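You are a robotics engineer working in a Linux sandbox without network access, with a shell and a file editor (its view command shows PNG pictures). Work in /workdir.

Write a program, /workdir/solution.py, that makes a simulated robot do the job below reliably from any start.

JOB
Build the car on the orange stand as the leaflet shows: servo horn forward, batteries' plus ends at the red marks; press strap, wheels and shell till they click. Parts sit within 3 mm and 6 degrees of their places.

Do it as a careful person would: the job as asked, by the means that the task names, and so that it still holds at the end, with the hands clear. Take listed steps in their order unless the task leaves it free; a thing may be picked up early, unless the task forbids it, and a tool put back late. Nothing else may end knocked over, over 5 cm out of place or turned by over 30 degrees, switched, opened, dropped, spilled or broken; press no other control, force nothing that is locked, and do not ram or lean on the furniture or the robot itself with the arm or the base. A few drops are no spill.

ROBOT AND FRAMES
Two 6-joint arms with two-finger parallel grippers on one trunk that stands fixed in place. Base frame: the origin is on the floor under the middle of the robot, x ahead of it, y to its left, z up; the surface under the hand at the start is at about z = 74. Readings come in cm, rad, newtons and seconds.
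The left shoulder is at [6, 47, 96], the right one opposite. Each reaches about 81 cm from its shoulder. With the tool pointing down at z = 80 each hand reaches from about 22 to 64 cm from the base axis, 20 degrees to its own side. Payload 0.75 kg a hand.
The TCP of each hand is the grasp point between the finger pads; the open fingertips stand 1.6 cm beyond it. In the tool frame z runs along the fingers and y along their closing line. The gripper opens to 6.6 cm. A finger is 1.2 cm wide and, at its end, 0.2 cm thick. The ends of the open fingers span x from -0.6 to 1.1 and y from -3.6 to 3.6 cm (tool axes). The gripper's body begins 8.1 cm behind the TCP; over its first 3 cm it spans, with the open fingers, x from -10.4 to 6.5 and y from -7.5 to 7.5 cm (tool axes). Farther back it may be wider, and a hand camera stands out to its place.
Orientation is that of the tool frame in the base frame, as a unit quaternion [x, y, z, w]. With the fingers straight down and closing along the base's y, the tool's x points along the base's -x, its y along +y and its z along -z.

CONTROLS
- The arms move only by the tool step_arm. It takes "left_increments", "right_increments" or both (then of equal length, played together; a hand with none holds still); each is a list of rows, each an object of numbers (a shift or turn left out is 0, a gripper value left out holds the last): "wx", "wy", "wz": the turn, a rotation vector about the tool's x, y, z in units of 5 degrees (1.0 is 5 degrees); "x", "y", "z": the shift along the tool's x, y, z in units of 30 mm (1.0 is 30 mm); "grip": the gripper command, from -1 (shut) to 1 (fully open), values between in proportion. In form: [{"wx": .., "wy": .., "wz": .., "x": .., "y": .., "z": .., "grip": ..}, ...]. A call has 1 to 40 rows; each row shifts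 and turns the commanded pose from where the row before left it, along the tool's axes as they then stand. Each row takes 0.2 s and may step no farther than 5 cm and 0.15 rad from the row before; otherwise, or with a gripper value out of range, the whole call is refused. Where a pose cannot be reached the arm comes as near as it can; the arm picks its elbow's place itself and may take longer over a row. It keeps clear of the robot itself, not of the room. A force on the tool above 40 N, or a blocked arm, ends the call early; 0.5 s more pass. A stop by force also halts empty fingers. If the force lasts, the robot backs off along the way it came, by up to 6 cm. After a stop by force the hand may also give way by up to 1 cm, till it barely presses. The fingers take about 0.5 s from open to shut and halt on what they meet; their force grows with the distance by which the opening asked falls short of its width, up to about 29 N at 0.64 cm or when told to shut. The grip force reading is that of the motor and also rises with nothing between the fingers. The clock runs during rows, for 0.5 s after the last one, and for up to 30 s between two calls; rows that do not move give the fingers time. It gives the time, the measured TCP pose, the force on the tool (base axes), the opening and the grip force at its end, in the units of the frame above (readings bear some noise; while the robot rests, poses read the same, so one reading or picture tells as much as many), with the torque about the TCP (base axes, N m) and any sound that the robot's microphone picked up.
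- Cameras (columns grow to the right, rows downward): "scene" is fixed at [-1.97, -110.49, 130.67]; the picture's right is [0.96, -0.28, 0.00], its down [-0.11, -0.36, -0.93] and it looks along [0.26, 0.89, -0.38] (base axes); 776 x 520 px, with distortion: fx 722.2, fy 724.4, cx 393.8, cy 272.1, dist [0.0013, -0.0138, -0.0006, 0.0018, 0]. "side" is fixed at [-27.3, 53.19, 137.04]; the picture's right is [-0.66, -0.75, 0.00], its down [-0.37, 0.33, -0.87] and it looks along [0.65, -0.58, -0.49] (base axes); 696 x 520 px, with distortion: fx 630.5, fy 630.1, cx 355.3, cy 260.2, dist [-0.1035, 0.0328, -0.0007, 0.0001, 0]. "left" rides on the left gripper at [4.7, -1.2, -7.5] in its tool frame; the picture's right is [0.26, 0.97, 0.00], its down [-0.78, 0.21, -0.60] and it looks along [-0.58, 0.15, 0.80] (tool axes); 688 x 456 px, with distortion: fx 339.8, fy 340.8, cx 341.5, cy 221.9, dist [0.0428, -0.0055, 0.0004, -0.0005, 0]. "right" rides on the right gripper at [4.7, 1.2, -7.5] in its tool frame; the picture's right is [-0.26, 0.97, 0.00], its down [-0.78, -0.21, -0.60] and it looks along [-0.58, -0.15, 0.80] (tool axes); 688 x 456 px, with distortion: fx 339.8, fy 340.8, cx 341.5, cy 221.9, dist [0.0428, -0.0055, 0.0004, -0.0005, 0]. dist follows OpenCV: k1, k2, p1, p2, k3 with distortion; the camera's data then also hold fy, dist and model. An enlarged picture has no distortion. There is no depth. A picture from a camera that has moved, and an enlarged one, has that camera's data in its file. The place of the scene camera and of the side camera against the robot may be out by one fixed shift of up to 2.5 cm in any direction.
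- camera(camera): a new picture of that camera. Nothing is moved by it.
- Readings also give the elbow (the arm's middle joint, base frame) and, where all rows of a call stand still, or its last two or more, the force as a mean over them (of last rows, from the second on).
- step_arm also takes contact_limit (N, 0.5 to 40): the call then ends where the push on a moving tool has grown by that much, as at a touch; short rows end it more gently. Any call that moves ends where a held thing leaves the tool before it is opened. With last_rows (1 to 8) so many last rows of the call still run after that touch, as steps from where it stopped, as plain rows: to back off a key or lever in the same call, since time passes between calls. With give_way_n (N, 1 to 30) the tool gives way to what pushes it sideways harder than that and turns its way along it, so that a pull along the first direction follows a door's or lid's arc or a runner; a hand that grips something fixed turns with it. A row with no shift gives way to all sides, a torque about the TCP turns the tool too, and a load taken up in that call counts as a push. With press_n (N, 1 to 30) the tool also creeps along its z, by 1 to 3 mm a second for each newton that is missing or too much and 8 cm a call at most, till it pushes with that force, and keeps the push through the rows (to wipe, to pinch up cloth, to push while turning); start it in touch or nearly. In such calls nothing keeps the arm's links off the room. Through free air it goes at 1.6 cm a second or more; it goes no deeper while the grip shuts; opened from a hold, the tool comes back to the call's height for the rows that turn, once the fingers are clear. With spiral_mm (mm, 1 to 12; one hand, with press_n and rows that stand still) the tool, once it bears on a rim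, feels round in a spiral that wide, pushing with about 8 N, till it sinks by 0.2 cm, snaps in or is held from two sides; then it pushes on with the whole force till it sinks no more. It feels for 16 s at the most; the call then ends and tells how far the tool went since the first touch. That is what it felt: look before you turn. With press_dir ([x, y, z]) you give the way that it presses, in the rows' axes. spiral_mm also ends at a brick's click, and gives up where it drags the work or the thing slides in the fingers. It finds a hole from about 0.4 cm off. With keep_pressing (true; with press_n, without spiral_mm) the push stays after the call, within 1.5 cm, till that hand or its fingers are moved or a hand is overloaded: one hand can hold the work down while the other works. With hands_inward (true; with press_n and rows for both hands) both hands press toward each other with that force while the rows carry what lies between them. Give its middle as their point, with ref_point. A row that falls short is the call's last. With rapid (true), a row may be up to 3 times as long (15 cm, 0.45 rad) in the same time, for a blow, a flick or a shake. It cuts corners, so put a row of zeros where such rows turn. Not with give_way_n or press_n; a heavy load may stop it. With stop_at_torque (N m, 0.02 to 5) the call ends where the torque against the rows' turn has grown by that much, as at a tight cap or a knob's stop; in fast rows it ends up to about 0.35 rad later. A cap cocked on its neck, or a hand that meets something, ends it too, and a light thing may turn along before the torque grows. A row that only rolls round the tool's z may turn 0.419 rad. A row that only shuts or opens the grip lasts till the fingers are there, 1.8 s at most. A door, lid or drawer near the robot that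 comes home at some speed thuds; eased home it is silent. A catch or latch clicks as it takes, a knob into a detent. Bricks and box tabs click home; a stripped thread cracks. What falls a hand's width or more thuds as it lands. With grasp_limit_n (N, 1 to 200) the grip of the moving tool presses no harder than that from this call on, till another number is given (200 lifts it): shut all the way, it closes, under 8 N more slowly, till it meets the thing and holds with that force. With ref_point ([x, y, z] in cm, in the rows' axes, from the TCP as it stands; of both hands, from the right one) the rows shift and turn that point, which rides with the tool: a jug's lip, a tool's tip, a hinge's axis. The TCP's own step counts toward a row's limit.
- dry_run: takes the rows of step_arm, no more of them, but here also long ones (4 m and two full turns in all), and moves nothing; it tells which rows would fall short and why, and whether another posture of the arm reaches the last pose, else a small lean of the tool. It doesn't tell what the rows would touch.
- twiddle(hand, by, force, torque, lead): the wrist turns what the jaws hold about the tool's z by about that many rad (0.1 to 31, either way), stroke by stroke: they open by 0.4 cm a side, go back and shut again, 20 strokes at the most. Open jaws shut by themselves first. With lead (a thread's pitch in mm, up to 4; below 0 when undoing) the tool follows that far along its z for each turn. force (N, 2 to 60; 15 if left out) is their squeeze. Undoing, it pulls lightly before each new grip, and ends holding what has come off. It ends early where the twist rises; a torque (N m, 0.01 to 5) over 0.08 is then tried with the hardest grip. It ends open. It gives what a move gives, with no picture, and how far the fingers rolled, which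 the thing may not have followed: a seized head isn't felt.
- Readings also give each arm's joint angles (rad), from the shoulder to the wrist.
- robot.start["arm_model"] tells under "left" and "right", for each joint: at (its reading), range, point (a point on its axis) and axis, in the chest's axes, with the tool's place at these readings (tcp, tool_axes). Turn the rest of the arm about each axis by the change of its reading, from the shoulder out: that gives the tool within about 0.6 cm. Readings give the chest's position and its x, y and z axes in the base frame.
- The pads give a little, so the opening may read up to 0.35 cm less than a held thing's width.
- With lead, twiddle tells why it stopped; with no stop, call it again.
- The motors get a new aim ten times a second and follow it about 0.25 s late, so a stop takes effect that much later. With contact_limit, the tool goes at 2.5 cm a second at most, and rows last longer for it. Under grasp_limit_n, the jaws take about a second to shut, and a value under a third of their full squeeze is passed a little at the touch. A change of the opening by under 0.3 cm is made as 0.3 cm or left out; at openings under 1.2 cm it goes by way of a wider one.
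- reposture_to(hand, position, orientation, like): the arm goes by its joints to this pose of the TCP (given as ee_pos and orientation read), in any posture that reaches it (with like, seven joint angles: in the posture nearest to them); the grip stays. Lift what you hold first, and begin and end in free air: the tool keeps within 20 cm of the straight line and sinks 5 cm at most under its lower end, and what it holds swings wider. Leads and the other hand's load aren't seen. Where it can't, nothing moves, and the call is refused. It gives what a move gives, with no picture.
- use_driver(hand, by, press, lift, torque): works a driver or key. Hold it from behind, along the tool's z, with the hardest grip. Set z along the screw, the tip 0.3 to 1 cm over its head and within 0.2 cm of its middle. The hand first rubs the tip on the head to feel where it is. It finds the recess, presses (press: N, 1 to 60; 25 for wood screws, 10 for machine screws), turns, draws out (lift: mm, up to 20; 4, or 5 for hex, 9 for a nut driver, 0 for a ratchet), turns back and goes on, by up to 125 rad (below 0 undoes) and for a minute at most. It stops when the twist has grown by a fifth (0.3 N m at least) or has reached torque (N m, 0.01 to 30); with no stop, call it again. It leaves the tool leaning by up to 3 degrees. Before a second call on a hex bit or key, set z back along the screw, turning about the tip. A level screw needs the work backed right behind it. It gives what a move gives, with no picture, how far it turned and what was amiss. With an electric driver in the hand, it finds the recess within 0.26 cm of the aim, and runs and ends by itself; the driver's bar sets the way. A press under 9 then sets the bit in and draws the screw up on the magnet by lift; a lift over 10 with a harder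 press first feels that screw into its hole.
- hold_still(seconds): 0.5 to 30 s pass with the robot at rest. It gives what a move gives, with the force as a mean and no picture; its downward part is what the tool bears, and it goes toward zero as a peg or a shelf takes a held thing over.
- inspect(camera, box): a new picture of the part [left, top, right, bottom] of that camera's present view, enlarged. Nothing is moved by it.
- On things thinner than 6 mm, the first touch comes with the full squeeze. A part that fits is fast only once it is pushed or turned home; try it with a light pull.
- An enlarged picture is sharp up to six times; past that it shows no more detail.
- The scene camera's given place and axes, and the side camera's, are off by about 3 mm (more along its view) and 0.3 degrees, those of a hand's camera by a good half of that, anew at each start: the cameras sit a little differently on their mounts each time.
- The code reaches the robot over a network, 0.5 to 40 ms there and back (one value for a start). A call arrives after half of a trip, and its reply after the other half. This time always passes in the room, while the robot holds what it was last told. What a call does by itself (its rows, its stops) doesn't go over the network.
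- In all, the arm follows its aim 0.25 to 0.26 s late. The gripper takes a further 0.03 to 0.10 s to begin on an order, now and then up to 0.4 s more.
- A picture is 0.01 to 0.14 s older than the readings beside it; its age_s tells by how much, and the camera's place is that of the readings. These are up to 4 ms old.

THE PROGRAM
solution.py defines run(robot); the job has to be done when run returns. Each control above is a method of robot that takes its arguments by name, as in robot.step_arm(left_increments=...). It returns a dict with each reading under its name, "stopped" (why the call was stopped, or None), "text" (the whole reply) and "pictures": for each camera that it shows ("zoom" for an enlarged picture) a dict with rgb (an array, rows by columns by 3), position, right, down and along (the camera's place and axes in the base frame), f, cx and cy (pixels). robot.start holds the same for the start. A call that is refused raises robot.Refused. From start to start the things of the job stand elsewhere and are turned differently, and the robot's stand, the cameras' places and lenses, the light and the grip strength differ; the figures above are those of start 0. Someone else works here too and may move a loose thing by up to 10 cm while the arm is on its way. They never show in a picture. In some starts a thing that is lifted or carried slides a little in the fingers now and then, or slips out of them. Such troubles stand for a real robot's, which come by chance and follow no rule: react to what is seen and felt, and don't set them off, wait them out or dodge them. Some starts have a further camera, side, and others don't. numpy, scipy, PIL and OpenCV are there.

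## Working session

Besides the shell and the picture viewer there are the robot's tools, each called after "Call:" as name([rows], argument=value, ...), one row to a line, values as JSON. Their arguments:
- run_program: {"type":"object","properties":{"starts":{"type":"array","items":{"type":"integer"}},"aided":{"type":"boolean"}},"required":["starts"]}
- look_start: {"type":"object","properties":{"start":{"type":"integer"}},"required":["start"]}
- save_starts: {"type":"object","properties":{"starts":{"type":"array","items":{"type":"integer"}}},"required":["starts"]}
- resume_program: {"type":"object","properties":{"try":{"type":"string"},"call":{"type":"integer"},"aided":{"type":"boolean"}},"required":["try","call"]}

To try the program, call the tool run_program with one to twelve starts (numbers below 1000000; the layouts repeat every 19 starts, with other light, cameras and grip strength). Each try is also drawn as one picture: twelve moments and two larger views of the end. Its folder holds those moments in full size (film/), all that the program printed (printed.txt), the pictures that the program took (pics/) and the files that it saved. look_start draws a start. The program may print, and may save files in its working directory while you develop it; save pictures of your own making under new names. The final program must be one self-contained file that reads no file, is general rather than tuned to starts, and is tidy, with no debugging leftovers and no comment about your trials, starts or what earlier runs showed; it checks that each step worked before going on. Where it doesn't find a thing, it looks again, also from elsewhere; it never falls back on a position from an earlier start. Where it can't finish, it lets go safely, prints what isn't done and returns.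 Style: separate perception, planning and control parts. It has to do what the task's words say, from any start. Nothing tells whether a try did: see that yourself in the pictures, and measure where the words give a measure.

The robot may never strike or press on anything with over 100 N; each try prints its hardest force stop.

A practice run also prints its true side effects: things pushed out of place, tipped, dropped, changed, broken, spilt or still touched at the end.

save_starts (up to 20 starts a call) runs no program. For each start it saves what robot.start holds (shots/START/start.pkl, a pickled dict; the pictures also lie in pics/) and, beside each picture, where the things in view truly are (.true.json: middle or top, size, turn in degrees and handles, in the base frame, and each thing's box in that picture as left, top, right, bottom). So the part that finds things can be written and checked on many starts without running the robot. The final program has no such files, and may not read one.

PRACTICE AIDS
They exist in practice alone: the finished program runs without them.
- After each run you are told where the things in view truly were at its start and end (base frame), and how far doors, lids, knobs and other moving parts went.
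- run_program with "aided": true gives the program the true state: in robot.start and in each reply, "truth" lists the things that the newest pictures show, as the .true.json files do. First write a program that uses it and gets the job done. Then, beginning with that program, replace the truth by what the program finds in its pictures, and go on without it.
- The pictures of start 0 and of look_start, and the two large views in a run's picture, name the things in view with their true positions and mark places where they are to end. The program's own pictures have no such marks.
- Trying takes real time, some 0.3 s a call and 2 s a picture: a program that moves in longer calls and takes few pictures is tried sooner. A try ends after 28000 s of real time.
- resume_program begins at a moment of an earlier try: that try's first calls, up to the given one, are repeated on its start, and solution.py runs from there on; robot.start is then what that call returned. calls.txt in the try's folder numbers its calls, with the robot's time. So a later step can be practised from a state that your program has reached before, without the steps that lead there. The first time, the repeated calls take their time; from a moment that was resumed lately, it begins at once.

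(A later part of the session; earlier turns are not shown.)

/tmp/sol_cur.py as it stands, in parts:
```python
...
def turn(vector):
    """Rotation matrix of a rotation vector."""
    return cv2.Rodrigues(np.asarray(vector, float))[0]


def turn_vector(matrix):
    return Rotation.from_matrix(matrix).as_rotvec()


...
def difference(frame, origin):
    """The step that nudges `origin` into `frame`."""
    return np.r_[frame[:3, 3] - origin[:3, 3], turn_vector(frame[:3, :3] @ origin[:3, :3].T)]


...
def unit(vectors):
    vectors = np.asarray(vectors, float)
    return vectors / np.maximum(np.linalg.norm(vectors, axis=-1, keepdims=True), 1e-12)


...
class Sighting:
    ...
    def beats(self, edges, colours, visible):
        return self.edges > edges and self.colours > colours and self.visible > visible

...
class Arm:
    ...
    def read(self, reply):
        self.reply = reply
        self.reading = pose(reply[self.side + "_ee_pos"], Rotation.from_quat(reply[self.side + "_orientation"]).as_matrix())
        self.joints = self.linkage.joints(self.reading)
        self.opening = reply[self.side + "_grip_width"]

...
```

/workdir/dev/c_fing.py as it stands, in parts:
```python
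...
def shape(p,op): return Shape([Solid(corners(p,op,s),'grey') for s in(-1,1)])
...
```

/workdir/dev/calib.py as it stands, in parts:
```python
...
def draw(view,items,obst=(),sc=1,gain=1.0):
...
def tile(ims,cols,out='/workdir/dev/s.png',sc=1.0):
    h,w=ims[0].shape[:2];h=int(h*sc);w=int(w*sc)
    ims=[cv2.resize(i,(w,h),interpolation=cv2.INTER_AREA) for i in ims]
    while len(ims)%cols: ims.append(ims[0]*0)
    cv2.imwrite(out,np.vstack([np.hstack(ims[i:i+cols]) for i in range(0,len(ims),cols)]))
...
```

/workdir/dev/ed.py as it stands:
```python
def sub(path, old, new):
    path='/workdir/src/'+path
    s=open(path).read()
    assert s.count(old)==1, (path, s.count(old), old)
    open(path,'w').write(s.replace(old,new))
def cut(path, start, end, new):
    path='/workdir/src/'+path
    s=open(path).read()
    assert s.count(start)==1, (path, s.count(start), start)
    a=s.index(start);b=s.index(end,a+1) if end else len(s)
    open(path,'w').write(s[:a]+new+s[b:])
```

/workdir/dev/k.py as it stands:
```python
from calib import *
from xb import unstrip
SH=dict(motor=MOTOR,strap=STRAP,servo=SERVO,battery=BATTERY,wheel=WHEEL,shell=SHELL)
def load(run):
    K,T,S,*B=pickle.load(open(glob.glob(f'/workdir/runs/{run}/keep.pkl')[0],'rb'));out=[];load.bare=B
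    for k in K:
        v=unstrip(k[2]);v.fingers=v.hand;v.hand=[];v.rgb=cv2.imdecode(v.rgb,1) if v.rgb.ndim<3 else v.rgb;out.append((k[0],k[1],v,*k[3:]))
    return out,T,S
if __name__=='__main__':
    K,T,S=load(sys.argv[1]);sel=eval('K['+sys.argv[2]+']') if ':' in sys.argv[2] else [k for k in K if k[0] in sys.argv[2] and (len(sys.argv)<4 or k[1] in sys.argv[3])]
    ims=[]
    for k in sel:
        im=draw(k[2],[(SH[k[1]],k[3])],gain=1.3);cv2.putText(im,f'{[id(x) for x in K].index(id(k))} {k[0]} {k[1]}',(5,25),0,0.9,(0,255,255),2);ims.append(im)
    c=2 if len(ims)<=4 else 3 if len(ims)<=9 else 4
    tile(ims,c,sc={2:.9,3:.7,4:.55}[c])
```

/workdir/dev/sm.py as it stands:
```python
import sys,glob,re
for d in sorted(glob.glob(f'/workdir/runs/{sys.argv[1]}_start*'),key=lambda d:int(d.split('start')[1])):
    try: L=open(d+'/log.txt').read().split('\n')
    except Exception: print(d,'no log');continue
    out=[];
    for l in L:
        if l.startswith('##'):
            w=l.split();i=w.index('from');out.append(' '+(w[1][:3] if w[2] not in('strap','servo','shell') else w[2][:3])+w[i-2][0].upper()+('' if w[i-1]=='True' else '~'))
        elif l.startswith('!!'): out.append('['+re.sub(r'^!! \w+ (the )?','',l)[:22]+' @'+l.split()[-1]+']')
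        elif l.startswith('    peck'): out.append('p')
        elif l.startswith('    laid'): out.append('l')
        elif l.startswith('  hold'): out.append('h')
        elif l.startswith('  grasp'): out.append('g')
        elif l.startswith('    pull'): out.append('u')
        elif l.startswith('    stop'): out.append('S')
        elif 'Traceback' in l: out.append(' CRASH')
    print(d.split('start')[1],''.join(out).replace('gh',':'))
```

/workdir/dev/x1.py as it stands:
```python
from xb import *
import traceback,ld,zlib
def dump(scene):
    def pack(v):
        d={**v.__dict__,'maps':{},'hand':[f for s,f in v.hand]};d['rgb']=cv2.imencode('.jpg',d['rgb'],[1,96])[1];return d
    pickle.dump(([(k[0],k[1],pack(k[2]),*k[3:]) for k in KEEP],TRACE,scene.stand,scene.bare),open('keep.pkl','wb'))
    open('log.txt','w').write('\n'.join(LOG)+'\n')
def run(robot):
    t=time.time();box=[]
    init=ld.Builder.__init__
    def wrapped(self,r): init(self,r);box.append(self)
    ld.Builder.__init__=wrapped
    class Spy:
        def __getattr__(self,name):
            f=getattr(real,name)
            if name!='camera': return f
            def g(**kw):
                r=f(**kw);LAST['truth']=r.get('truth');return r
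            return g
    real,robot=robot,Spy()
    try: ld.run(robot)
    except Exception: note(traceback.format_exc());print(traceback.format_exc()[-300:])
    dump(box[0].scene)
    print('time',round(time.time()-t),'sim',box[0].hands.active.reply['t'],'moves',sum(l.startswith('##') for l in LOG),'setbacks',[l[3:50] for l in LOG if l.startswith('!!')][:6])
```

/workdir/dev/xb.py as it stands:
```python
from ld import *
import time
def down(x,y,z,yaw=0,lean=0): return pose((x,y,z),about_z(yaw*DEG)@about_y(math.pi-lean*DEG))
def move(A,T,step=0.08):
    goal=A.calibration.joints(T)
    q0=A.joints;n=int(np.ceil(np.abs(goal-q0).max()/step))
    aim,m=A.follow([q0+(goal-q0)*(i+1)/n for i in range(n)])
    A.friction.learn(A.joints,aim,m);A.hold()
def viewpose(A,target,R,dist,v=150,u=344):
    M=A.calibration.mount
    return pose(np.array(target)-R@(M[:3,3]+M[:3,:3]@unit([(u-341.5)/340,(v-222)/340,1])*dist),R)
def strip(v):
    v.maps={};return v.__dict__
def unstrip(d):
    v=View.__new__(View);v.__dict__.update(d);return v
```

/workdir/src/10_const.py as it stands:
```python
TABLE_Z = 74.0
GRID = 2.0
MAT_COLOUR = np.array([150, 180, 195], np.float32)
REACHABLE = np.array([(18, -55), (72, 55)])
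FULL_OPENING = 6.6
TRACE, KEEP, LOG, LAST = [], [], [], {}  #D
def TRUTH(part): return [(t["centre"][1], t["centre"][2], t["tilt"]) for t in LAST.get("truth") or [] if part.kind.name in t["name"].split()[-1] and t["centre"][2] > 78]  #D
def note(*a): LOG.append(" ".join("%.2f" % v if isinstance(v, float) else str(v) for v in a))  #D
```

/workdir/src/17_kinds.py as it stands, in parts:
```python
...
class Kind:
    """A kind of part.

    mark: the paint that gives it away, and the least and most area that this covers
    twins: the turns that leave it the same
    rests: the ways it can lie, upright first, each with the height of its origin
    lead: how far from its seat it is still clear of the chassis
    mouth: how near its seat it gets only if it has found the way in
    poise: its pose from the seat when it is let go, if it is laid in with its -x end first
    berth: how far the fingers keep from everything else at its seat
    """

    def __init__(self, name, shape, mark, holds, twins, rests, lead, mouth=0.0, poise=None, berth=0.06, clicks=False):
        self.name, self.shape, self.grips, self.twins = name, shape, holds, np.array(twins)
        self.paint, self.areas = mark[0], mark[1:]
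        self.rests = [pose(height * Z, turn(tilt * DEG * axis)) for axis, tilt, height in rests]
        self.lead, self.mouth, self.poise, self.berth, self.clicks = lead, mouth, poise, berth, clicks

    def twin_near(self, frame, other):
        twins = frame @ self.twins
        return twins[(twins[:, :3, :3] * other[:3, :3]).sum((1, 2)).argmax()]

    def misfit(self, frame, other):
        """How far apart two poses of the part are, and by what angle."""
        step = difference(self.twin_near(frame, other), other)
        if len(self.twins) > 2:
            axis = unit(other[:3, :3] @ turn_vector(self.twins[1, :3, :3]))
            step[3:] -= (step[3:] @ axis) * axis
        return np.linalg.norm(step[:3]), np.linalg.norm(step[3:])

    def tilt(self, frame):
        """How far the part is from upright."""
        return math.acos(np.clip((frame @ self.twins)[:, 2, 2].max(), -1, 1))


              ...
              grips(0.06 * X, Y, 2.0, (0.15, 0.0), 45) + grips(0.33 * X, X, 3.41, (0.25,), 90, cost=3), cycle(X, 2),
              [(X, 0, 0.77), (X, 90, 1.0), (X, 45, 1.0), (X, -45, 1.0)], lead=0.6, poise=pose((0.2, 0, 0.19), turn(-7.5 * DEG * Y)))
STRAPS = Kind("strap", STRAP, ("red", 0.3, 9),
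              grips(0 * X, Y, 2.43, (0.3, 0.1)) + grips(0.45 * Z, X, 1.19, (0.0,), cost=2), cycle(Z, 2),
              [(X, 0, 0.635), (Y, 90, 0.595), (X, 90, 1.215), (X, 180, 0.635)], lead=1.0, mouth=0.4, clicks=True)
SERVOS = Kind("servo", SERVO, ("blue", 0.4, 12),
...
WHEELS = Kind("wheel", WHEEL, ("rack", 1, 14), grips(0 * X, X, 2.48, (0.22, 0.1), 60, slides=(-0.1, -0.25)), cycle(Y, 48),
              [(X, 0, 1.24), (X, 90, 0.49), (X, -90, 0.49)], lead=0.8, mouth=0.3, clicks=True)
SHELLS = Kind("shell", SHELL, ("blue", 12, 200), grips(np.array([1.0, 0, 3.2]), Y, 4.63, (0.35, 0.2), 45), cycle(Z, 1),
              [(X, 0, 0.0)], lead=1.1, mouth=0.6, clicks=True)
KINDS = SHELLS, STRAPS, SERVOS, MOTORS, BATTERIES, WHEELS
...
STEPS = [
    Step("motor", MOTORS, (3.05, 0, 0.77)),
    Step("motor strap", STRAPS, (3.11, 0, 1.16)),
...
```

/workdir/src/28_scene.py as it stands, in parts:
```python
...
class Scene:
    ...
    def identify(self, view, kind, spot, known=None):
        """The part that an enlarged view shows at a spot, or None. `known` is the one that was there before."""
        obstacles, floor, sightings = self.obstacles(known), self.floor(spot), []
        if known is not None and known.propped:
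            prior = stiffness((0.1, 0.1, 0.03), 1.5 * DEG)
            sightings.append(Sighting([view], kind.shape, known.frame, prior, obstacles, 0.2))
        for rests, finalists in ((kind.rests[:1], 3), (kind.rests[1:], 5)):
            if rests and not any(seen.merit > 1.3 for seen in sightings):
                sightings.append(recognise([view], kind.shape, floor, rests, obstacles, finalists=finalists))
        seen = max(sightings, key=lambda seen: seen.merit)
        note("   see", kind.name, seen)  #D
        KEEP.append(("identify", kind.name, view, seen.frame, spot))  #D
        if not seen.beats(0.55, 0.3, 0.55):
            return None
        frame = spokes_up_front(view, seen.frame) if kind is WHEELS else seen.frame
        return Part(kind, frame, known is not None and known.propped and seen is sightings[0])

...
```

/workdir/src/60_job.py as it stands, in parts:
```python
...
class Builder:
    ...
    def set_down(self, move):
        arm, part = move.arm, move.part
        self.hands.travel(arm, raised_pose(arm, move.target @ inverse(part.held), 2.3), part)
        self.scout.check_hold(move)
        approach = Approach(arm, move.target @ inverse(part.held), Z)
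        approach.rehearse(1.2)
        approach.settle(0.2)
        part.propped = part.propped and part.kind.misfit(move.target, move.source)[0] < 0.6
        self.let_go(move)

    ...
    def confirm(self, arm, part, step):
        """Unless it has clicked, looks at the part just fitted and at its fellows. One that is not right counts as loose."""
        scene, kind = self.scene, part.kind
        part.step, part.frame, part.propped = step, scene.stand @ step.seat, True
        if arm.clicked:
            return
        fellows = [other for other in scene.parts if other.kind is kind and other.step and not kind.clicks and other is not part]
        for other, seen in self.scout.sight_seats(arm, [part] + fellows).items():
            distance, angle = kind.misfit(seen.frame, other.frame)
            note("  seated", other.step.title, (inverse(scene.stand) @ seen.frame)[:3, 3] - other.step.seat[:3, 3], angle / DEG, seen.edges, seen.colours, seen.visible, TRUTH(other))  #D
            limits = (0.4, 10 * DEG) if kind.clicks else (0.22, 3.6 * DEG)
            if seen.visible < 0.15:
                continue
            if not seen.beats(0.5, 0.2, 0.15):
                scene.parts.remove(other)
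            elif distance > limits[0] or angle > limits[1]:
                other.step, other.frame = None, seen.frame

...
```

Call:
run_program(starts=[0,1,2,4,5,7,9,12], aided=true)

```text
start 0: the simulator could not run this start; take another

start 1: the program ran to its end; ended at 1508 s after 750 calls; force stops 0; side effects: none; picture: runs/026_start1/film.png
truly, at the start (base frame, cm): club motor middle [48.4, 16.8, 74.8], turned -90.0 degrees; steering servo middle [49.4, -0.9, 74.9], turned -79.0 degrees; race battery middle [58.5, -29.6, 74.9], turned 90.0 degrees; race battery middle [58.5, -33.8, 74.9], turned 90.0 degrees; race battery middle [58.5, -38.0, 74.9], turned 90.0 degrees; race battery middle [58.5, -42.2, 74.9], turned 90.0 degrees; motor strap middle [62.2, 11.6, 74.6], turned 51.0 degrees; race wheel middle [44.5, -29.7, 75.6], turned 0.0 degrees; race wheel middle [44.5, -34.3, 75.6], turned 0.0 degrees; race wheel middle [44.5, 4.3, 75.6], turned 180.0 degrees; race wheel middle [44.5, -0.3, 75.6], turned 180.0 degrees; blue body shell middle [53.3, 26.9, 75.9], turned -73.0 degrees; model car leaflet middle [70.7, -19.7, 88.3], turned -88.0 degrees
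truly, at the end (base frame, cm): club motor middle [57.1, -15.0, 80.0], turned -180.0 degrees; steering servo middle [49.0, -15.0, 80.2], turned 90.0 degrees; race battery middle [52.8, -17.1, 79.8], turned -90.0 degrees; race battery middle [52.8, -14.4, 79.8], turned -90.0 degrees; race battery middle [52.7, -15.7, 79.8], turned 90.0 degrees; race battery middle [52.7, -12.9, 79.8], turned 89.0 degrees; motor strap middle [56.8, -15.0, 80.4], turned 89.0 degrees; race wheel middle [49.1, -18.0, 80.0], turned 0.0 degrees; race wheel middle [58.5, -18.0, 80.0], turned 0.0 degrees; race wheel middle [58.5, -12.0, 80.0], turned -180.0 degrees; race wheel middle [49.1, -12.0, 80.0], turned -180.0 degrees; blue body shell middle [41.9, -10.6, 75.9], turned 179.0 degrees
Stopped: body shell: the shell is not where it was
Not done: body shell
time 1962 sim 1508.2 moves 28 setbacks ['Lost the shell is not where it was call 515', 'Lost the shell is not where it was call 518', 'Lost the shell is not where it was call 521', 'Lost the shell is not where it was call 524', 'Lost the shell is not where it was call 527', 'Lost the shell is not where it was call 530']

start 2: the simulator could not run this start; take another

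start 4: the program ran to its end; ended at 1090 s after 553 calls; force stops 0; side effects: none; picture: runs/026_start4/film.png
truly, at the start (base frame, cm): club motor middle [27.8, 23.4, 74.8], turned -47.0 degrees; steering servo middle [39.9, 9.2, 74.9], turned -14.0 degrees; race battery middle [43.5, -19.6, 74.9], turned 90.0 degrees; race battery middle [43.5, -23.8, 74.9], turned 90.0 degrees; race battery middle [43.5, -28.0, 74.9], turned 90.0 degrees; race battery middle [43.5, -32.2, 74.9], turned 90.0 degrees; motor strap middle [26.9, -1.1, 74.6], turned -51.0 degrees; race wheel middle [29.5, -19.7, 75.6], turned 0.0 degrees; race wheel middle [29.5, -24.3, 75.6], turned 0.0 degrees; race wheel middle [29.5, 14.3, 75.6], turned -180.0 degrees; race wheel middle [29.5, 9.7, 75.6], turned -180.0 degrees; blue body shell middle [46.4, 27.0, 75.9], turned 107.0 degrees; model car leaflet middle [55.8, -5.7, 88.3], turned -91.0 degrees
truly, at the end (base frame, cm): club motor middle [42.1, -5.0, 80.0], turned -180.0 degrees; steering servo middle [34.1, -5.0, 80.2], turned 90.0 degrees; race battery middle [37.8, -4.3, 79.8], turned -90.0 degrees; race battery middle [37.7, -2.9, 79.8], turned 90.0 degrees; race battery middle [37.7, -5.7, 79.8], turned 90.0 degrees; race battery middle [37.8, -7.0, 79.8], turned -90.0 degrees; motor strap middle [41.8, -5.0, 80.4], turned -90.0 degrees; race wheel middle [34.1, -8.0, 80.0], turned 0.0 degrees; race wheel middle [43.5, -8.0, 80.0], turned 0.0 degrees; race wheel middle [43.5, -2.0, 80.0], turned -180.0 degrees; race wheel middle [34.1, -2.0, 80.0], turned -180.0 degrees; blue body shell middle [38.7, -5.0, 81.1], turned 89.0 degrees; white paint pot middle [53.8, -52.8, 76.2], turned -87.0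 degrees; green paint pot middle [53.0, -58.0, 76.2], turned -85.0 degrees; junior prize cup middle [46.5, -72.5, 78.9], turned -81.0 degrees; red paint pot middle [58.5, -50.5, 76.2], turned -110.0 degrees
The car is built.
time 1778 sim 1089.7 moves 14 setbacks []

start 5: the simulator could not run this start; take another

start 7: the simulator could not run this start; take another

start 9: the program ran to its end; ended at 905 s after 481 calls; force stops 1, the hardest at 40 N; side effects: none; picture: runs/026_start9/film.png
truly, at the start (base frame, cm): club motor middle [43.8, 10.7, 74.8], turned -172.0 degrees; steering servo middle [37.7, 12.0, 74.9], turned 126.0 degrees; race battery middle [43.5, -14.6, 74.9], turned 90.0 degrees; race battery middle [43.5, -18.8, 74.9], turned 90.0 degrees; race battery middle [43.5, -23.0, 74.9], turned 90.0 degrees; race battery middle [43.5, -27.2, 74.9], turned 90.0 degrees; motor strap middle [51.1, 22.4, 74.6], turned 95.0 degrees; race wheel middle [29.5, -14.7, 75.6], turned 0.0 degrees; race wheel middle [29.5, -19.3, 75.6], turned 0.0 degrees; race wheel middle [29.5, 19.3, 75.6], turned -180.0 degrees; race wheel middle [29.5, 14.7, 75.6], turned -180.0 degrees; blue body shell middle [39.6, 30.5, 75.9], turned -150.0 degrees; model car leaflet middle [56.2, -2.2, 88.3], turned -91.0 degrees
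truly, at the end (base frame, cm): club motor middle [42.1, 0.0, 80.0], turned 180.0 degrees; steering servo middle [34.0, 0.0, 80.2], turned 89.0 degrees; race battery middle [37.8, 0.7, 79.8], turned -90.0 degrees; race battery middle [37.7, -0.7, 79.8], turned 90.0 degrees; race battery middle [37.7, 2.0, 79.8], turned 90.0 degrees; race battery middle [37.8, -2.1, 79.8], turned -90.0 degrees; motor strap middle [41.8, 0.0, 80.4], turned 90.0 degrees; race wheel middle [34.1, -3.0, 80.0], turned 0.0 degrees; race wheel middle [43.5, -3.0, 80.0], turned 0.0 degrees; race wheel middle [43.5, 3.0, 80.0], turned -180.0 degrees; race wheel middle [34.1, 3.0, 80.0], turned -180.0 degrees; blue body shell middle [38.7, 0.0, 81.1], turned 90.0 degrees; white paint pot middle [53.8, -47.8, 76.2], turned -87.0 degrees; green paint pot middle [53.0, -53.0, 76.2], turned -85.0 degrees; junior prize cup middle [46.5, -67.5, 78.9], turned -81.0 degrees; red paint pot middle [58.5, -45.5, 76.2], turned -110.0 degrees
The car is built.
time 1765 sim 904.9 moves 12 setbacks []

start 12: the simulator could not run this start; take another
```

```bash
cd /workdir/dev; python sm.py 026; grep -A12 "## body shell" ../runs/026_start1/log.txt | sed -n '1,24p' | cut -c1-130; grep -h "seated" ../runs/026_start{1,4,9}/log.txt | grep -v battery | cut -c1-150; ls ../runs/026_start0; free -m
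```

```text
/workdir/runs/026_start0 no log
1  motL~: motR:l strL~: strR:p serR~: serR:p batR:l batR:l batRgg:l batR:llhl froR:p reaR:p froR:pp reaR:p sheL~: sheR[shell is not where it  @515] sheR[shell is not where it  @518] sheR[shell is not where it  @521] sheR[shell is not where it  @524] sheR[shell is not where it  @527] sheR[shell is not where it  @530] sheR[shell is not where it  @533] sheR[shell is not where it  @536] sheR[shell is not where it  @539] sheR[shell is not where it  @542] sheR[shell is not where it  @545] sheR[shell is not where it  @548] sheR[shell is not where it  @551]
/workdir/runs/026_start2 no log
4  motL~: motR:ll strR:p serL:pp batR:l batR:l batR:l batR:l froR:pp reaR:p froL:p reaL:p sheL~: sheR:p
/workdir/runs/026_start5 no log
/workdir/runs/026_start7 no log
9  motL:ll strL:p serL:p batR:l batR:l batR:l batR:l froR:p reaR:pSup froL:p reaL:pup sheL:p
/workdir/runs/026_start12 no log
## body shell left False from [52.84 26.94 74.  ] to [ 41.5 -10.5  74. ] cost 10.79 call 491
   see shell [52.85 26.93 73.99] yaw -162 up 1.00  0.93 0.74 0.76
    settle [-0.01  0.14  0.  ]
    settle [ 0.11 -0.02  0.04]
    settle [ 0.05 -0.01  0.04]
  grasp 4.48 4.63 from 6.43 [0.04 0.01 0.02]
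  hold [-0.05  0.02  0.02] [ 0.72 -0.36  0.03] 0.69 0.56 0.68
    settle [ 0.09  0.12 -0.17]
    settle [ 0.06  0.15 -0.17]
## body shell right True from [ 41.23 -10.56  74.21] to [ 53.19 -14.96  79.21] cost 1.10 call 513
   see shell [ 41.37 -10.64  74.  ] yaw 88 up 1.00  0.93 0.69 0.48
!! Lost the shell is not where it was call 515
 search ['shell'] [ 41.3  -10.44] right True
   see shell [ 41.42 -10.63  74.  ] yaw 88 up 1.00  0.93 0.64 1.00
## body shell right True from [ 41.42 -10.63  74.  ] to [ 53.19 -14.96  79.21] cost 0.65 call 517
   see shell [ 41.37 -10.64  74.  ] yaw 88 up 1.00  0.92 0.70 0.50
!! Lost the shell is not where it was call 518
 search ['shell'] [ 41.43 -10.57] right True
   see shell [ 41.41 -10.64  74.  ] yaw 88 up 1.00  0.93 0.64 1.00
## body shell right True from [ 41.41 -10.64  74.  ] to [ 53.19 -14.96  79.21] cost 0.65 call 520
   see shell [ 41.36 -10.65  74.  ] yaw 88 up 1.00  0.92 0.70 0.49
!! Lost the shell is not where it was call 521
 search ['shell'] [ 41.41 -10.59] right True
   see shell [ 41.4  -10.64  74.  ] yaw 88 up 1.00  0.93 0.65 1.00
  seated motor [-0.06  0.05  0.04] 2.42 0.74 0.80 1.00 [(-15.0, 80.0, 0)]
  seated steering servo [-0.04  0.04 -0.02] 1.10 0.83 0.72 1.00 [(-15.0, 80.2, 0)]
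  seated motor [-0.05  0.02  0.02] 2.45 0.79 0.74 1.00 [(-5.0, 80.0, 0)]
  seated steering servo [0.01 0.05 0.02] 2.61 0.82 0.43 1.00 [(-5.0, 80.2, 0)]
  seated motor [-0.05 -0.    0.02] 2.17 0.75 0.81 1.00 [(0.0, 80.0, 0)]
  seated steering servo [-0.04  0.04  0.  ] 0.94 0.86 0.77 1.00 [(0.0, 80.2, 0)]
pics
printed.txt
solution.py
               total        used        free      shared  buff/cache   available
Mem:            3984         317        3723          13         135        3667
Swap:              0           0           0
```

```bash
cd /workdir/dev; python - <<'EOF'
from ed import *
k='17_kinds.py'
cut(k,'    def misfit(','    def tilt(','''    def misfit(self, frame, other):
        """How far at most a point of the part moves from one pose to the other. A round part's roll does not count."""
        step = difference(self.twin_near(frame, other), other)
        if len(self.twins) > 2:
            axis = unit(other[:3, :3] @ turn_vector(self.twins[1, :3, :3]))
            step[3:] -= (step[3:] @ axis) * axis
        return np.linalg.norm(step[:3]) + self.shape.radius * np.linalg.norm(step[3:])

''')
sub(k,'''    berth: how far the fingers keep from everything else at its seat
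''','''    berth: how far the fingers keep from everything else at its seat
    play: the most misfit at which it counts as seated
''')
sub(k,'berth=0.06, clicks=False):','berth=0.06, play=0.36, clicks=False):')
sub(k,'''self.lead, self.mouth, self.poise, self.berth, self.clicks = lead, mouth, poise, berth, clicks''','''self.lead, self.mouth, self.poise = lead, mouth, poise
        self.berth, self.play, self.clicks = berth, play, clicks''')
sub(k,'turn(-7.5 * DEG * Y)))','turn(-7.5 * DEG * Y)), play=0.24)')
sub(k,'mouth=0.4, clicks','mouth=0.4, play=0.5, clicks')
sub(k,'mouth=0.3, clicks','mouth=0.3, play=0.5, clicks')
sub(k,'mouth=0.6, clicks','mouth=0.6, play=0.7, clicks')
sub(k,'(3.05, 0, 0.77)','(3.03, 0, 0.78)')
j='60_job.py'
sub(j,'''            distance, angle = kind.misfit(seen.frame, other.frame)
''','')
sub(j,'angle / DEG, seen.edges','kind.misfit(seen.frame, other.frame), seen.edges')
sub(j,'''            limits = (0.4, 10 * DEG) if kind.clicks else (0.22, 3.6 * DEG)
''','')
sub(j,'elif distance > limits[0] or angle > limits[1]:','elif kind.misfit(seen.frame, other.frame) > kind.play:')
sub(j,'part.kind.misfit(move.target, move.source)[0] < 0.6','part.kind.misfit(move.target, move.source) < 0.6')
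sub('28_scene.py','if not seen.beats(0.55, 0.3, 0.55):','if not seen.beats(0.55, 0.3, 0.55 if known is None else 0.3):')
sub('10_const.py','TRACE, KEEP, LOG, LAST = [], [], [], {}  #D\n','''class Keep(list):  #D
    def append(self, k): d = {**k[2].__dict__, "maps": {}, "hand": [f for s, f in k[2].hand]}; d["rgb"] = cv2.imencode(".jpg", d["rgb"], [1, 96])[1]; list.append(self, (k[0], k[1], d, *k[3:]))  #D
    def extend(self, ks): [self.append(k) for k in ks]  #D
TRACE, KEEP, LOG, LAST = [], Keep(), [], {}  #D
''')
s=open('x1.py').read()
a=s.index('    def pack(v):');b=s.index("    open('log.txt'")
s=s[:a]+"    pickle.dump((list(KEEP),TRACE,scene.stand,scene.bare),open('keep.pkl','wb'))\n"+s[b:]
s=s.replace("[l[3:50] for l in LOG if l.startswith('!!')][:6])","sum(l.startswith('!!') for l in LOG),'MB',__import__('resource').getrusage(0).ru_maxrss//1024)")
open('x1.py','w').write(s)
EOF
python -c "import ld"; grep -h "seated" ../runs/026_start{1,4,9}/log.txt | grep battery | awk '{print $(NF>0?0:0)}' | sed 's/.*bay//' | cut -c1-48 | paste - - | head -16;  grep -B8 -A6 "pull" ../runs/026_start9/log.txt | cut -c1-110
```

```text
 1 [-0.06 -0.03 -0.01] 0.14 0.92 0.56 1.00 [(-17	 3 [-0.02 -0.01  0.05] 0.54 0.95 0.70 1.00 [(-17
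 1 [-0.05 -0.04 -0.04] 0.17 0.83 0.56 1.00 [(-17	 2 [-0.   -0.03  0.04] 0.84 0.93 0.59 1.00 [(-17
 1 [-0.07 -0.03  0.1 ] 0.70 0.90 0.67 1.00 [(-17	 3 [-0.06  0.02 -0.1 ] 2.60 0.90 0.61 0.95 [(-17
 4 [-0.01 -0.01  0.01] 0.42 0.92 0.52 1.00 [(-17	 2 [-0.   -0.01  0.07] 1.08 0.96 0.55 1.00 [(-17
 1 [-0.07 -0.01  0.07] 0.28 0.96 0.61 1.00 [(-17	 3 [-0.03 -0.04  0.02] 0.27 0.97 0.49 1.00 [(-17
 1 [-0.05  0.01  0.  ] 1.13 0.97 0.51 1.00 [(-7.	 3 [-0.06  0.08  0.05] 0.83 0.90 0.66 1.00 [(-4.
 1 [-0.06 -0.02 -0.06] 0.78 0.92 0.74 0.95 [(-4.	 2 [ 0.01 -0.03 -0.  ] 0.37 0.91 0.56 1.00 [(-4.
 3 [-0.06  0.04  0.  ] 0.62 0.95 0.65 1.00 [(-4.	 1 [-0.04  0.01 -0.01] 1.40 0.95 0.44 1.00 [(-4.
 4 [0.02 0.02 0.04] 1.21 0.86 0.50 1.00 [(-4.3, 	 2 [-0.01 -0.01  0.07] 0.95 0.98 0.64 1.00 [(-4.
 3 [-0.06  0.05  0.03] 0.30 0.99 0.58 1.00 [(-4.	 1 [-0.05  0.01  0.08] 1.17 0.97 0.80 1.00 [(-4.
 1 [-0.02  0.02 -0.01] 0.88 0.85 0.64 1.00 [(-2.	 3 [-0.02 -0.03  0.06] 0.62 0.96 0.70 1.00 [(0.7
 1 [-0.   -0.01 -0.03] 0.91 0.94 0.47 1.00 [(0.7	 2 [-0.01 -0.06  0.05] 0.57 0.96 0.59 1.00 [(0.7
 3 [-0.01 -0.1   0.05] 1.12 0.83 0.58 1.00 [(0.7	 1 [-0.   -0.01  0.1 ] 1.74 0.93 0.64 1.00 [(0.7
 4 [ 0.03 -0.05  0.02] 0.91 0.95 0.50 1.00 [(0.7	 2 [-0.01 -0.02  0.1 ] 0.96 0.94 0.67 0.99 [(0.7
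 3 [-0.02 -0.03  0.01] 0.18 0.93 0.61 1.00 [(0.7	 1 [-0.01  0.01  0.09] 0.45 0.93 0.61 1.00 [(0.7
    settle [0.09 0.06 0.06]
  grasp 2.38 2.48 from 4.28 [0.04 0.06 0.05]
  hold [-0.04 -0.01  0.07] [0.06 0.52 0.05] 0.95 0.63 0.98
  stand [-0.04 -0.01  0.02] -0.19 0.55
  room 0.27 0.31
    peck [ 0.05 -0.41 -0.02] [array([ 0.02, -0.  , -0.02]), array([-0.01,  0.08,  0.09])]
    push [-0.01 -0.06  0.06] [-3.7, -9.5, -3.3] 
    stop stopped in row 4 (right hand): the force on the tool passed its limit at 40 N (the readings are from 
    pull [-0.02 -0.71 -0.03]
    peck [ 0.02 -0.16 -0.01] [array([-0.01,  0.08,  0.09]), array([-0.06, -0.18,  0.13])]
    push [ 0.03 -0.05  0.03] [-9.5, -16.6, -2.4] 
    press 8 [ 0.03 -0.03  0.06] [-10.3, -20.9, -3.2] 
    press 11 [0.01 0.07 0.01] [-3.0, -16.0, -0.7] snap
## front right wheel left True from [27.98 15.65 75.63] to [32.56  3.99 80.03] cost 2.17 call 274
   see wheel [28.   15.71 75.63] yaw 0 up 1.00  0.91 0.97 1.00
--
    settle [ 0.01 -0.09  0.02]
    settle [ 0.   -0.09  0.02]
  grasp 2.40 2.48 from 4.28 [-0.02 -0.07  0.02]
  hold [-0.02  0.01 -0.09] [ 0.11  0.66 -0.47] 0.97 0.70 0.98
  stand [-0.03 -0.01 -0.01] 0.08 0.70
  room 0.25 0.40
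    peck [0.02 0.48 0.01] [array([ 0.07,  0.02, -0.05]), array([-0.01,  0.01, -0.04])]
    push [0.03 0.44 0.03] [9.0, -6.8, 3.7] 
    pull [-0.01  0.94  0.05]
    peck [0.1  0.46 0.  ] [array([-0.01,  0.01, -0.04]), array([ 0.12, -0.05, -0.03])]
    push [-0.01  0.1   0.06] [-1.4, 4.7, -2.0] 
    press 8 [0.02 0.07 0.08] [-4.8, 15.0, -1.4] 
    press 11 [ 0.   -0.05  0.08] [-17.3, 32.4, -3.4] snap
## body shell left True from [38.08 31.48 74.  ] to [37.17  0.99 79.23] cost 0.75 call 333
   see shell [38.16 31.47 74.  ] yaw 120 up 1.00  0.90 0.76 0.67
```

Call:
run_program(starts=[96,97,100,102], aided=true)

```text
start 96: the program ran to its end; ended at 1094 s after 588 calls; force stops 0; side effects: none; picture: runs/027_start96/film.png
truly, at the start (base frame, cm): club motor middle [48.4, 16.8, 74.8], turned -90.0 degrees; steering servo middle [49.4, -0.9, 74.9], turned -79.0 degrees; race battery middle [58.5, -29.6, 74.9], turned 90.0 degrees; race battery middle [58.5, -33.8, 74.9], turned 90.0 degrees; race battery middle [58.5, -38.0, 74.9], turned 90.0 degrees; race battery middle [58.5, -42.2, 74.9], turned 90.0 degrees; motor strap middle [62.2, 11.7, 74.6], turned 51.0 degrees; race wheel middle [44.5, -29.7, 75.6], turned 0.0 degrees; race wheel middle [44.5, -34.3, 75.6], turned 0.0 degrees; race wheel middle [44.5, 4.3, 75.6], turned -180.0 degrees; race wheel middle [44.5, -0.3, 75.6], turned -180.0 degrees; blue body shell middle [53.3, 27.0, 75.9], turned -73.0 degrees; model car leaflet middle [70.7, -19.7, 88.3], turned -88.0 degrees
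truly, at the end (base frame, cm): club motor middle [57.2, -15.0, 80.0], turned -180.0 degrees; steering servo middle [49.1, -15.0, 80.2], turned 90.0 degrees; race battery middle [52.8, -14.3, 79.8], turned -90.0 degrees; race battery middle [52.8, -15.7, 79.8], turned 90.0 degrees; race battery middle [52.8, -12.9, 79.8], turned 90.0 degrees; race battery middle [52.8, -17.0, 79.8], turned -90.0 degrees; motor strap middle [56.8, -15.0, 80.4], turned -90.0 degrees; race wheel middle [49.1, -18.0, 80.0], turned 0.0 degrees; race wheel middle [58.5, -18.0, 80.0], turned 0.0 degrees; race wheel middle [58.5, -12.0, 80.0], turned -180.0 degrees; race wheel middle [49.1, -12.0, 80.0], turned -180.0 degrees; blue body shell middle [53.7, -15.0, 81.1], turned 90.0 degrees
The car is built.
time 440 sim 1093.9 moves 15 setbacks 1 MB 217

start 97: the program ran to its end; ended at 1192 s after 656 calls; force stops 4, the hardest at 40 N; side effects: none; picture: runs/027_start97/film.png
truly, at the start (base frame, cm): club motor middle [56.9, 25.9, 74.8], turned 68.0 degrees; steering servo middle [52.2, 13.5, 74.9], turned -173.0 degrees; race battery middle [53.5, -19.6, 74.9], turned 90.0 degrees; race battery middle [53.5, -23.8, 74.9], turned 90.0 degrees; race battery middle [53.5, -28.0, 74.9], turned 90.0 degrees; race battery middle [53.5, -32.2, 74.9], turned 90.0 degrees; motor strap middle [53.5, 21.0, 74.6], turned 165.0 degrees; race wheel middle [39.5, -19.7, 75.6], turned 0.0 degrees; race wheel middle [39.5, -24.3, 75.6], turned 0.0 degrees; race wheel middle [39.5, 14.3, 75.6], turned 180.0 degrees; race wheel middle [39.5, 9.7, 75.6], turned 180.0 degrees; blue body shell middle [49.6, 3.3, 75.9], turned 88.0 degrees; model car leaflet middle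 [66.4, -5.0, 88.3], turned -90.0 degrees
truly, at the end (base frame, cm): club motor middle [52.2, -5.0, 80.0], turned 180.0 degrees; steering servo middle [44.0, -5.0, 80.2], turned 90.0 degrees; race battery middle [47.7, -5.7, 79.8], turned 90.0 degrees; race battery middle [47.7, -2.9, 79.8], turned 90.0 degrees; race battery middle [47.8, -4.3, 79.8], turned -90.0 degrees; race battery middle [47.8, -7.1, 79.8], turned -90.0 degrees; motor strap middle [51.8, -5.0, 80.4], turned 90.0 degrees; race wheel middle [44.1, -8.0, 80.0], turned 0.0 degrees; race wheel middle [53.5, -8.0, 80.0], turned 0.0 degrees; race wheel middle [53.5, -2.0, 80.0], turned 180.0 degrees; race wheel middle [44.1, -2.0, 80.0], turned 180.0 degrees; blue body shell middle [48.7, -5.0, 81.1], turned 91.0 degrees; white paint pot middle [63.8, -52.8, 76.2], turned -87.0 degrees; green paint pot middle [63.0, -58.0, 76.2], turned -85.0 degrees; junior prize cup middle [56.5, -72.5, 78.9], turned -81.0 degrees; red paint pot middle [68.5, -50.5, 76.2], turned -110.0 degrees
The car is built.
time 477 sim 1192.1 moves 16 setbacks 0 MB 218

start 100: the program ran to its end; ended at 888 s after 516 calls; force stops 0; side effects: none; picture: runs/027_start100/film.png
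truly, at the start (base frame, cm): club motor middle [47.8, 3.7, 74.8], turned 58.0 degrees; steering servo middle [45.1, -3.0, 74.9], turned 113.0 degrees; race battery middle [48.5, -29.6, 74.9], turned 90.0 degrees; race battery middle [48.5, -33.8, 74.9], turned 90.0 degrees; race battery middle [48.5, -38.0, 74.9], turned 90.0 degrees; race battery middle [48.5, -42.2, 74.9], turned 90.0 degrees; motor strap middle [55.8, 9.8, 74.6], turned 117.0 degrees; race wheel middle [34.5, -29.7, 75.6], turned 0.0 degrees; race wheel middle [34.5, -34.3, 75.6], turned 0.0 degrees; race wheel middle [34.5, 4.3, 75.6], turned -180.0 degrees; race wheel middle [34.5, -0.3, 75.6], turned -180.0 degrees; blue body shell middle [46.4, 23.7, 75.9], turned 143.0 degrees; model car leaflet middle [61.5, -15.4, 88.3], turned -90.0 degrees
truly, at the end (base frame, cm): club motor middle [47.2, -15.0, 80.0], turned -180.0 degrees; steering servo middle [39.0, -15.0, 80.2], turned 90.0 degrees; race battery middle [42.8, -14.3, 79.8], turned -90.0 degrees; race battery middle [42.7, -13.0, 79.8], turned 90.0 degrees; race battery middle [42.7, -15.7, 79.8], turned 90.0 degrees; race battery middle [42.8, -17.0, 79.8], turned -90.0 degrees; motor strap middle [46.8, -15.0, 80.4], turned -90.0 degrees; race wheel middle [39.1, -18.0, 80.0], turned 0.0 degrees; race wheel middle [48.5, -18.0, 80.0], turned 0.0 degrees; race wheel middle [48.5, -12.0, 80.0], turned -180.0 degrees; race wheel middle [39.1, -12.0, 80.0], turned -180.0 degrees; blue body shell middle [43.7, -15.0, 81.1], turned 90.0 degrees; white paint pot middle [58.8, -62.8, 76.2], turned -87.0 degrees; green paint pot middle [58.0, -68.0, 76.2], turned -85.0 degrees; red paint pot middle [63.5, -60.5, 76.2], turned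 -110.0 degrees; blue paint pot middle [64.2, -65.0, 76.2], turned -115.0 degrees
The car is built.
time 371 sim 888.0 moves 14 setbacks 0 MB 212

start 102: the program ran to its end; ended at 1287 s after 546 calls; force stops 0; side effects: none; picture: runs/027_start102/film.png
truly, at the start (base frame, cm): club motor middle [23.9, -11.8, 74.8], turned -146.0 degrees; steering servo middle [29.4, 5.4, 74.9], turned -39.0 degrees; race battery middle [43.5, -14.6, 74.9], turned 90.0 degrees; race battery middle [43.5, -18.8, 74.9], turned 90.0 degrees; race battery middle [43.5, -23.0, 74.9], turned 90.0 degrees; race battery middle [43.5, -27.2, 74.9], turned 90.0 degrees; motor strap middle [36.5, 10.8, 74.6], turned 52.0 degrees; race wheel middle [29.5, -14.7, 75.6], turned 0.0 degrees; race wheel middle [29.5, -19.3, 75.6], turned 0.0 degrees; race wheel middle [29.5, 19.3, 75.6], turned 180.0 degrees; race wheel middle [29.5, 14.7, 75.6], turned 180.0 degrees; blue body shell middle [52.3, 32.9, 75.9], turned -12.0 degrees; model car leaflet middle [56.0, 0.5, 88.3], turned -91.0 degrees
truly, at the end (base frame, cm): club motor middle [23.9, -11.8, 74.8], turned -146.0 degrees; steering servo middle [29.4, 5.4, 74.9], turned -39.0 degrees; race battery middle [43.5, -14.6, 74.9], turned 90.0 degrees; race battery middle [43.5, -18.8, 74.9], turned 90.0 degrees; race battery middle [43.5, -23.0, 74.9], turned 90.0 degrees; race battery middle [43.5, -27.2, 74.9], turned 90.0 degrees; motor strap middle [36.5, 10.8, 74.6], turned 52.0 degrees; race wheel middle [29.5, -14.7, 75.6], turned 0.0 degrees; race wheel middle [29.5, -19.3, 75.6], turned 0.0 degrees; race wheel middle [29.5, 19.3, 75.6], turned 180.0 degrees; race wheel middle [29.5,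 14.7, 75.6], turned 180.0 degrees; blue body shell middle [52.3, 32.9, 75.9], turned -12.0 degrees; white paint pot middle [53.8, -47.8, 76.2], turned -87.0 degrees; green paint pot middle [53.0, -53.0, 76.2], turned -85.0 degrees; junior prize cup middle [46.5, -67.5, 78.9], turned -81.0 degrees; red paint pot middle [58.5, -45.5, 76.2], turned -110.0 degrees
Stopped: motor: no motor can be reached
Not done: motor, motor strap, steering servo, battery in bay 1, battery in bay 3, battery in bay 2, battery in bay 4, front left wheel, rear left wheel, front right wheel, rear right wheel, body shell
time 1045 sim 1287.0 moves 0 setbacks 14 MB 256
```

```bash
cd /workdir/dev; python sm.py 027 | cut -c1-300; sed -n '1,45p' ../runs/027_start102/log.txt | grep -v rack | cut -c1-110; grep -h -B2 "stop " ../runs/027_start97/log.txt | cut -c1-100; python k.py 027_start102 search >/dev/null; python - <<'EOF'
from k import *
K,T,S=load('027_start102')
sel=[k for k in K if k[0]=='search'][:6]
tile([k[2].rgb.copy() for k in sel],3,sc=.62)
EOF
```

```text
96  motL~: motR:l strL~:[strap is not to be see @83] strR:p serR:p batR:l batR:l batR:l batR:lhl froR:p reaR:p froR:p reaR:p sheL~: sheR:p
97  motL~: motR:l strL~: strR:p serL~: serR:p batR:ll batR:ll batR:l batR:ll froR:p reaR:pp froL:p reaL:pSuSSShp sheL~: sheR:p
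100  motR:l strL~: strR:p serR:p batR:l batR:l batR:l batR:l froR:p reaR:p froR:p reaR:p sheL~: sheR:p
102 [no motor can be reache @37][no motor can be reache @54][no motor can be reache @72][no motor can be reache @90][no motor can be reache @108][no motor can be reache @117][no motor can be reache @125][no motor can be reache @142][no motor can be reache @160][no motor can be reache @178][no motor 
fingers right [-0.13  0.02  0.04] 0.95
fingers left [ 0.02 -0.04  0.09] 0.98
stand right [37.21  1.01 79.23] yaw 0 up 1.00  0.91 0.65 0.50
stand right [37.2   1.   79.25] yaw 0 up 1.00  0.81 0.72 0.26
stand right [37.27  1.05 79.29] yaw 0 up 1.00  0.88 0.70 0.98
stand left [39.18  1.04 79.25] yaw 0 up 1.00  0.92 0.67 0.95
leaflet [10.17  0.5 ] -0.64
 search ['shell', 'strap', 'servo', 'motor', 'battery'] [33.26 15.05] left True
   see shell [50.79 34.01 74.  ] yaw -102 up 1.00  0.95 0.61 0.44
   see strap [34.98 11.85 74.63] yaw 142 up 1.00  0.95 0.82 1.00
   see motor [36.43  1.64 75.3 ] yaw 4 up 1.00  0.36 -0.08 0.13
 search ['shell', 'servo', 'motor', 'battery'] [41.25 31.06] left True
   see shell [50.74 33.99 74.  ] yaw -102 up 1.00  0.94 0.63 1.00
   see servo [48.55 36.9  75.  ] yaw 168 up -1.00  0.45 0.65 0.13
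 search ['servo', 'motor', 'battery'] [ 33.28 -14.95] right True
   see battery [ 41.99 -22.09  74.92] yaw 0 up 1.00  0.78 0.68 1.00
   see battery [ 41.97 -13.72  74.92] yaw 0 up 1.00  0.88 0.67 1.00
   see battery [ 41.99 -17.92  74.92] yaw 0 up 1.00  0.75 0.67 1.00
   see battery [ 42.01 -26.32  74.92] yaw 0 up 1.00  0.91 0.72 0.71
 search ['servo', 'motor'] [ 40.28 -10.94] right True
   see motor [37.9  -0.27 75.3 ] yaw 168 up 1.00  0.24 0.09 0.06
   see motor [44.61 -1.92 75.  ] yaw 1 up -0.00  0.33 -0.31 0.52
 search ['servo', 'motor'] [25.27 -2.95] left True
   see servo [27.95  6.44 74.85] yaw -128 up 1.00  0.89 0.87 1.00
   see motor [ 21.94 -10.86  75.  ] yaw 33 up -0.00  0.67 0.69 0.49
   see motor [38.37 -0.29 75.  ] yaw -179 up 0.71  0.87 0.22 0.04
   see motor [33.73  0.15 75.  ] yaw -13 up 0.00  0.47 -0.25 0.13
 search ['motor'] [25.26 23.05] left True
 search ['motor'] [45.26 15.06] left True
 search ['motor'] [45.25 41.06] left True
 search ['motor'] [ 33.29 -30.95] right True
 search ['motor'] [27.25 39.05] left True
 search ['motor'] [ 47.28 -28.94] right True
 search ['motor'] [33.26 15.05] left True
   see motor [35.34  1.47 75.53] yaw -175 up 0.71  0.71 -0.04 0.04
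   see motor [37.68  1.56 75.53] yaw 179 up 0.71  0.93 0.64 0.04
 search ['motor'] [41.25 31.06] left True
 search ['motor'] [ 33.28 -14.95] right True
   see motor [38.04 -0.67 75.  ] yaw 166 up 0.71  0.13 -0.43 0.10
   see motor [35.    0.84 75.53] yaw 16 up 0.71  0.17 0.08 0.04
 search ['motor'] [ 40.28 -10.94] right True
   see motor [37.9  -0.33 75.3 ] yaw 172 up 1.00  0.26 0.23 0.08
    push [-0.    0.06 -0.02] [6.0, -1.3, 1.0] 
    press 8 [-0.03  0.07  0.02] [-17.1, 26.4, -0.4] 
    stop stopped in row 2 (left hand): the force on the tool passed its limit at 40 N (the readings 
    pull [-0.04  0.61  0.18]
    stop stopped in row 12 (left hand): the force on the tool passed its limit at 40 N (the readings
    stop stopped in row 11 (left hand): the force on the tool passed its limit at 40 N (the readings
    stop stopped in row 12 (left hand): the force on the tool passed its limit at 40 N (the readings
```

View /workdir/dev/s.png

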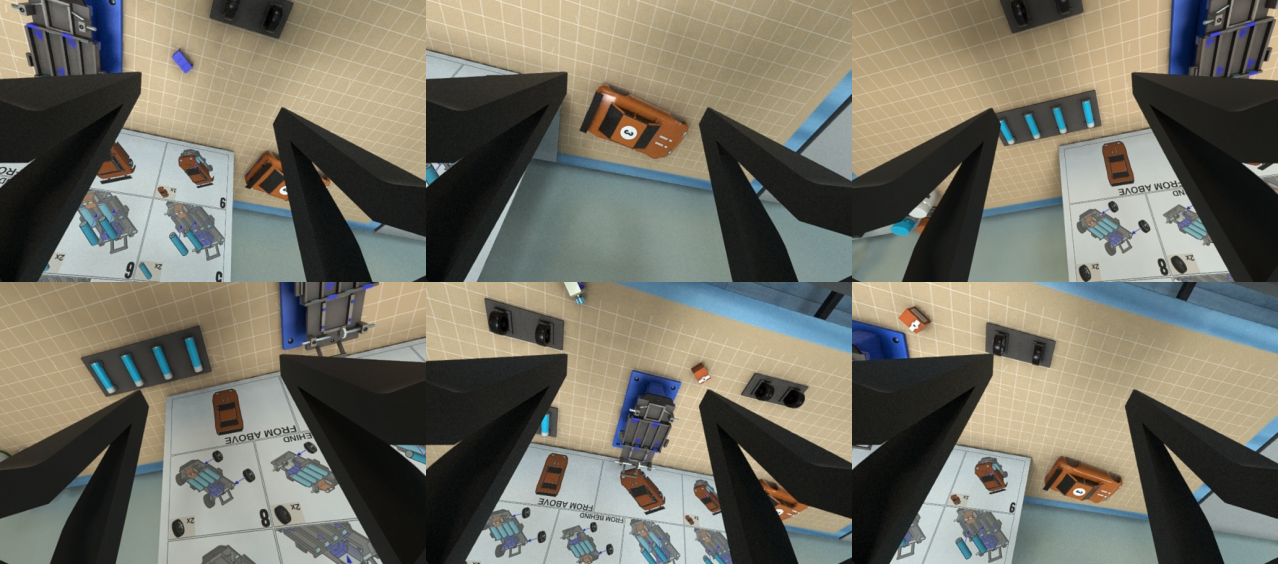

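```bash
cd /workdir/dev; cat > hs.py <<'EOF'
import sys,glob,re,numpy as np
for r in sys.argv[1:]:
  for f in sorted(glob.glob(f'/workdir/runs/{r}_start*/log.txt')):
    for l in open(f):
        if l.startswith('##'): cur=l[3:22]
        if l.startswith('  hold'):
            v=np.array(re.findall(r'-?\d+\.\d*',l),float)
            if np.abs(v[:3]).max()>0.2 or np.abs(v[3:6]).max()>3.5 or v[6]<0.62: print(f.split('/')[3],cur,l.strip())
EOF
python hs.py 025 026 027; grep -B6 -A8 "^!!" ../runs/027_start96/log.txt | cut -c1-120; python - <<'EOF'
from k import *
K,T,S=load('027_start96')
sel=[k for k in K if k[0]=='hold' and k[1]=='strap']
tile([draw(k[2],[(STRAP,k[3])],gain=1.3) for k in sel],3,sc=.62)
EOF
```

```text
025_start1 motor strap left Fa hold [-0.23 -0.   -0.02] [-0.18  0.18 -0.34] 0.94 0.69 0.93
025_start17 motor right True fr hold [-0.11  0.02  0.08] [-0.08 -4.64 -0.04] 0.73 0.38 0.99
025_start17 motor strap left Tr hold [-0.01 -0.01  0.22] [-0.1  -0.83 -0.24] 0.88 0.96 0.94
025_start4 motor left False fr hold [0.   0.02 0.06] [-0.2   4.03 -0.56] 0.59 0.46 0.99
026_start1 motor left False fr hold [-0.04  0.02  0.05] [-0.11  2.32 -0.09] 0.60 0.62 0.99
026_start4 motor left False fr hold [-0.    0.02  0.05] [ 0.17  3.6  -1.3 ] 0.60 0.45 0.99
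026_start4 body shell left Fal hold [-0.34  0.02  0.49] [ 0.18 -0.71 -0.06] 0.77 0.60 0.60
026_start9 battery in bay 1 ri hold [-0.1  -0.04 -0.23] [ 0.09  0.18 -0.1 ] 0.90 0.35 0.98
027_start96 motor strap left Fa hold [-0.09 -0.   -0.01] [-0.01  0.21  0.04] 0.01 -0.54 0.95
027_start96 battery in bay 4 ri hold [-0.06 -0.02  0.04] [ 0.04 -4.3   0.27] 0.75 0.52 0.98
027_start97 motor left False fr hold [0.02 0.05 0.02] [-0.13  3.21 -0.37] 0.60 0.46 0.99
027_start97 body shell left Fal hold [0.14 0.02 0.36] [0.91 1.87 0.28] 0.68 0.57 0.66
    settle [ 0.11 -0.13 -0.16]
    settle [-0.17 -0.01  0.01]
    settle [ 0.09  0.09 -0.  ]
    settle [ 0.11  0.1  -0.03]
  grasp 2.38 2.43 from 4.23 [ 0.15  0.1  -0.02]
  hold [-0.09 -0.   -0.01] [-0.01  0.21  0.04] 0.01 -0.54 0.95
!! Setback the strap is not to be seen in the hand call 83
 search ['strap'] [39.99 -5.43] left True
   see strap [40.04  1.03 74.63] yaw -89 up 1.00  0.99 0.83 1.00
## motor strap right True from [40.04  1.03 74.63] to [ 56.27 -15.    80.39] cost 2.00 call 85
   see strap [40.02  1.01 74.63] yaw 90 up 1.00  0.94 0.84 1.00
    settle [-0.   -0.02  0.04]
    settle [ 0.08  0.04 -0.01]
  grasp 2.38 2.43 from 3.03 [-0.02 -0.04 -0.03]
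  hold [-0.05  0.01 -0.06] [ 0.35 -1.    0.28] 0.89 0.94 0.95
```

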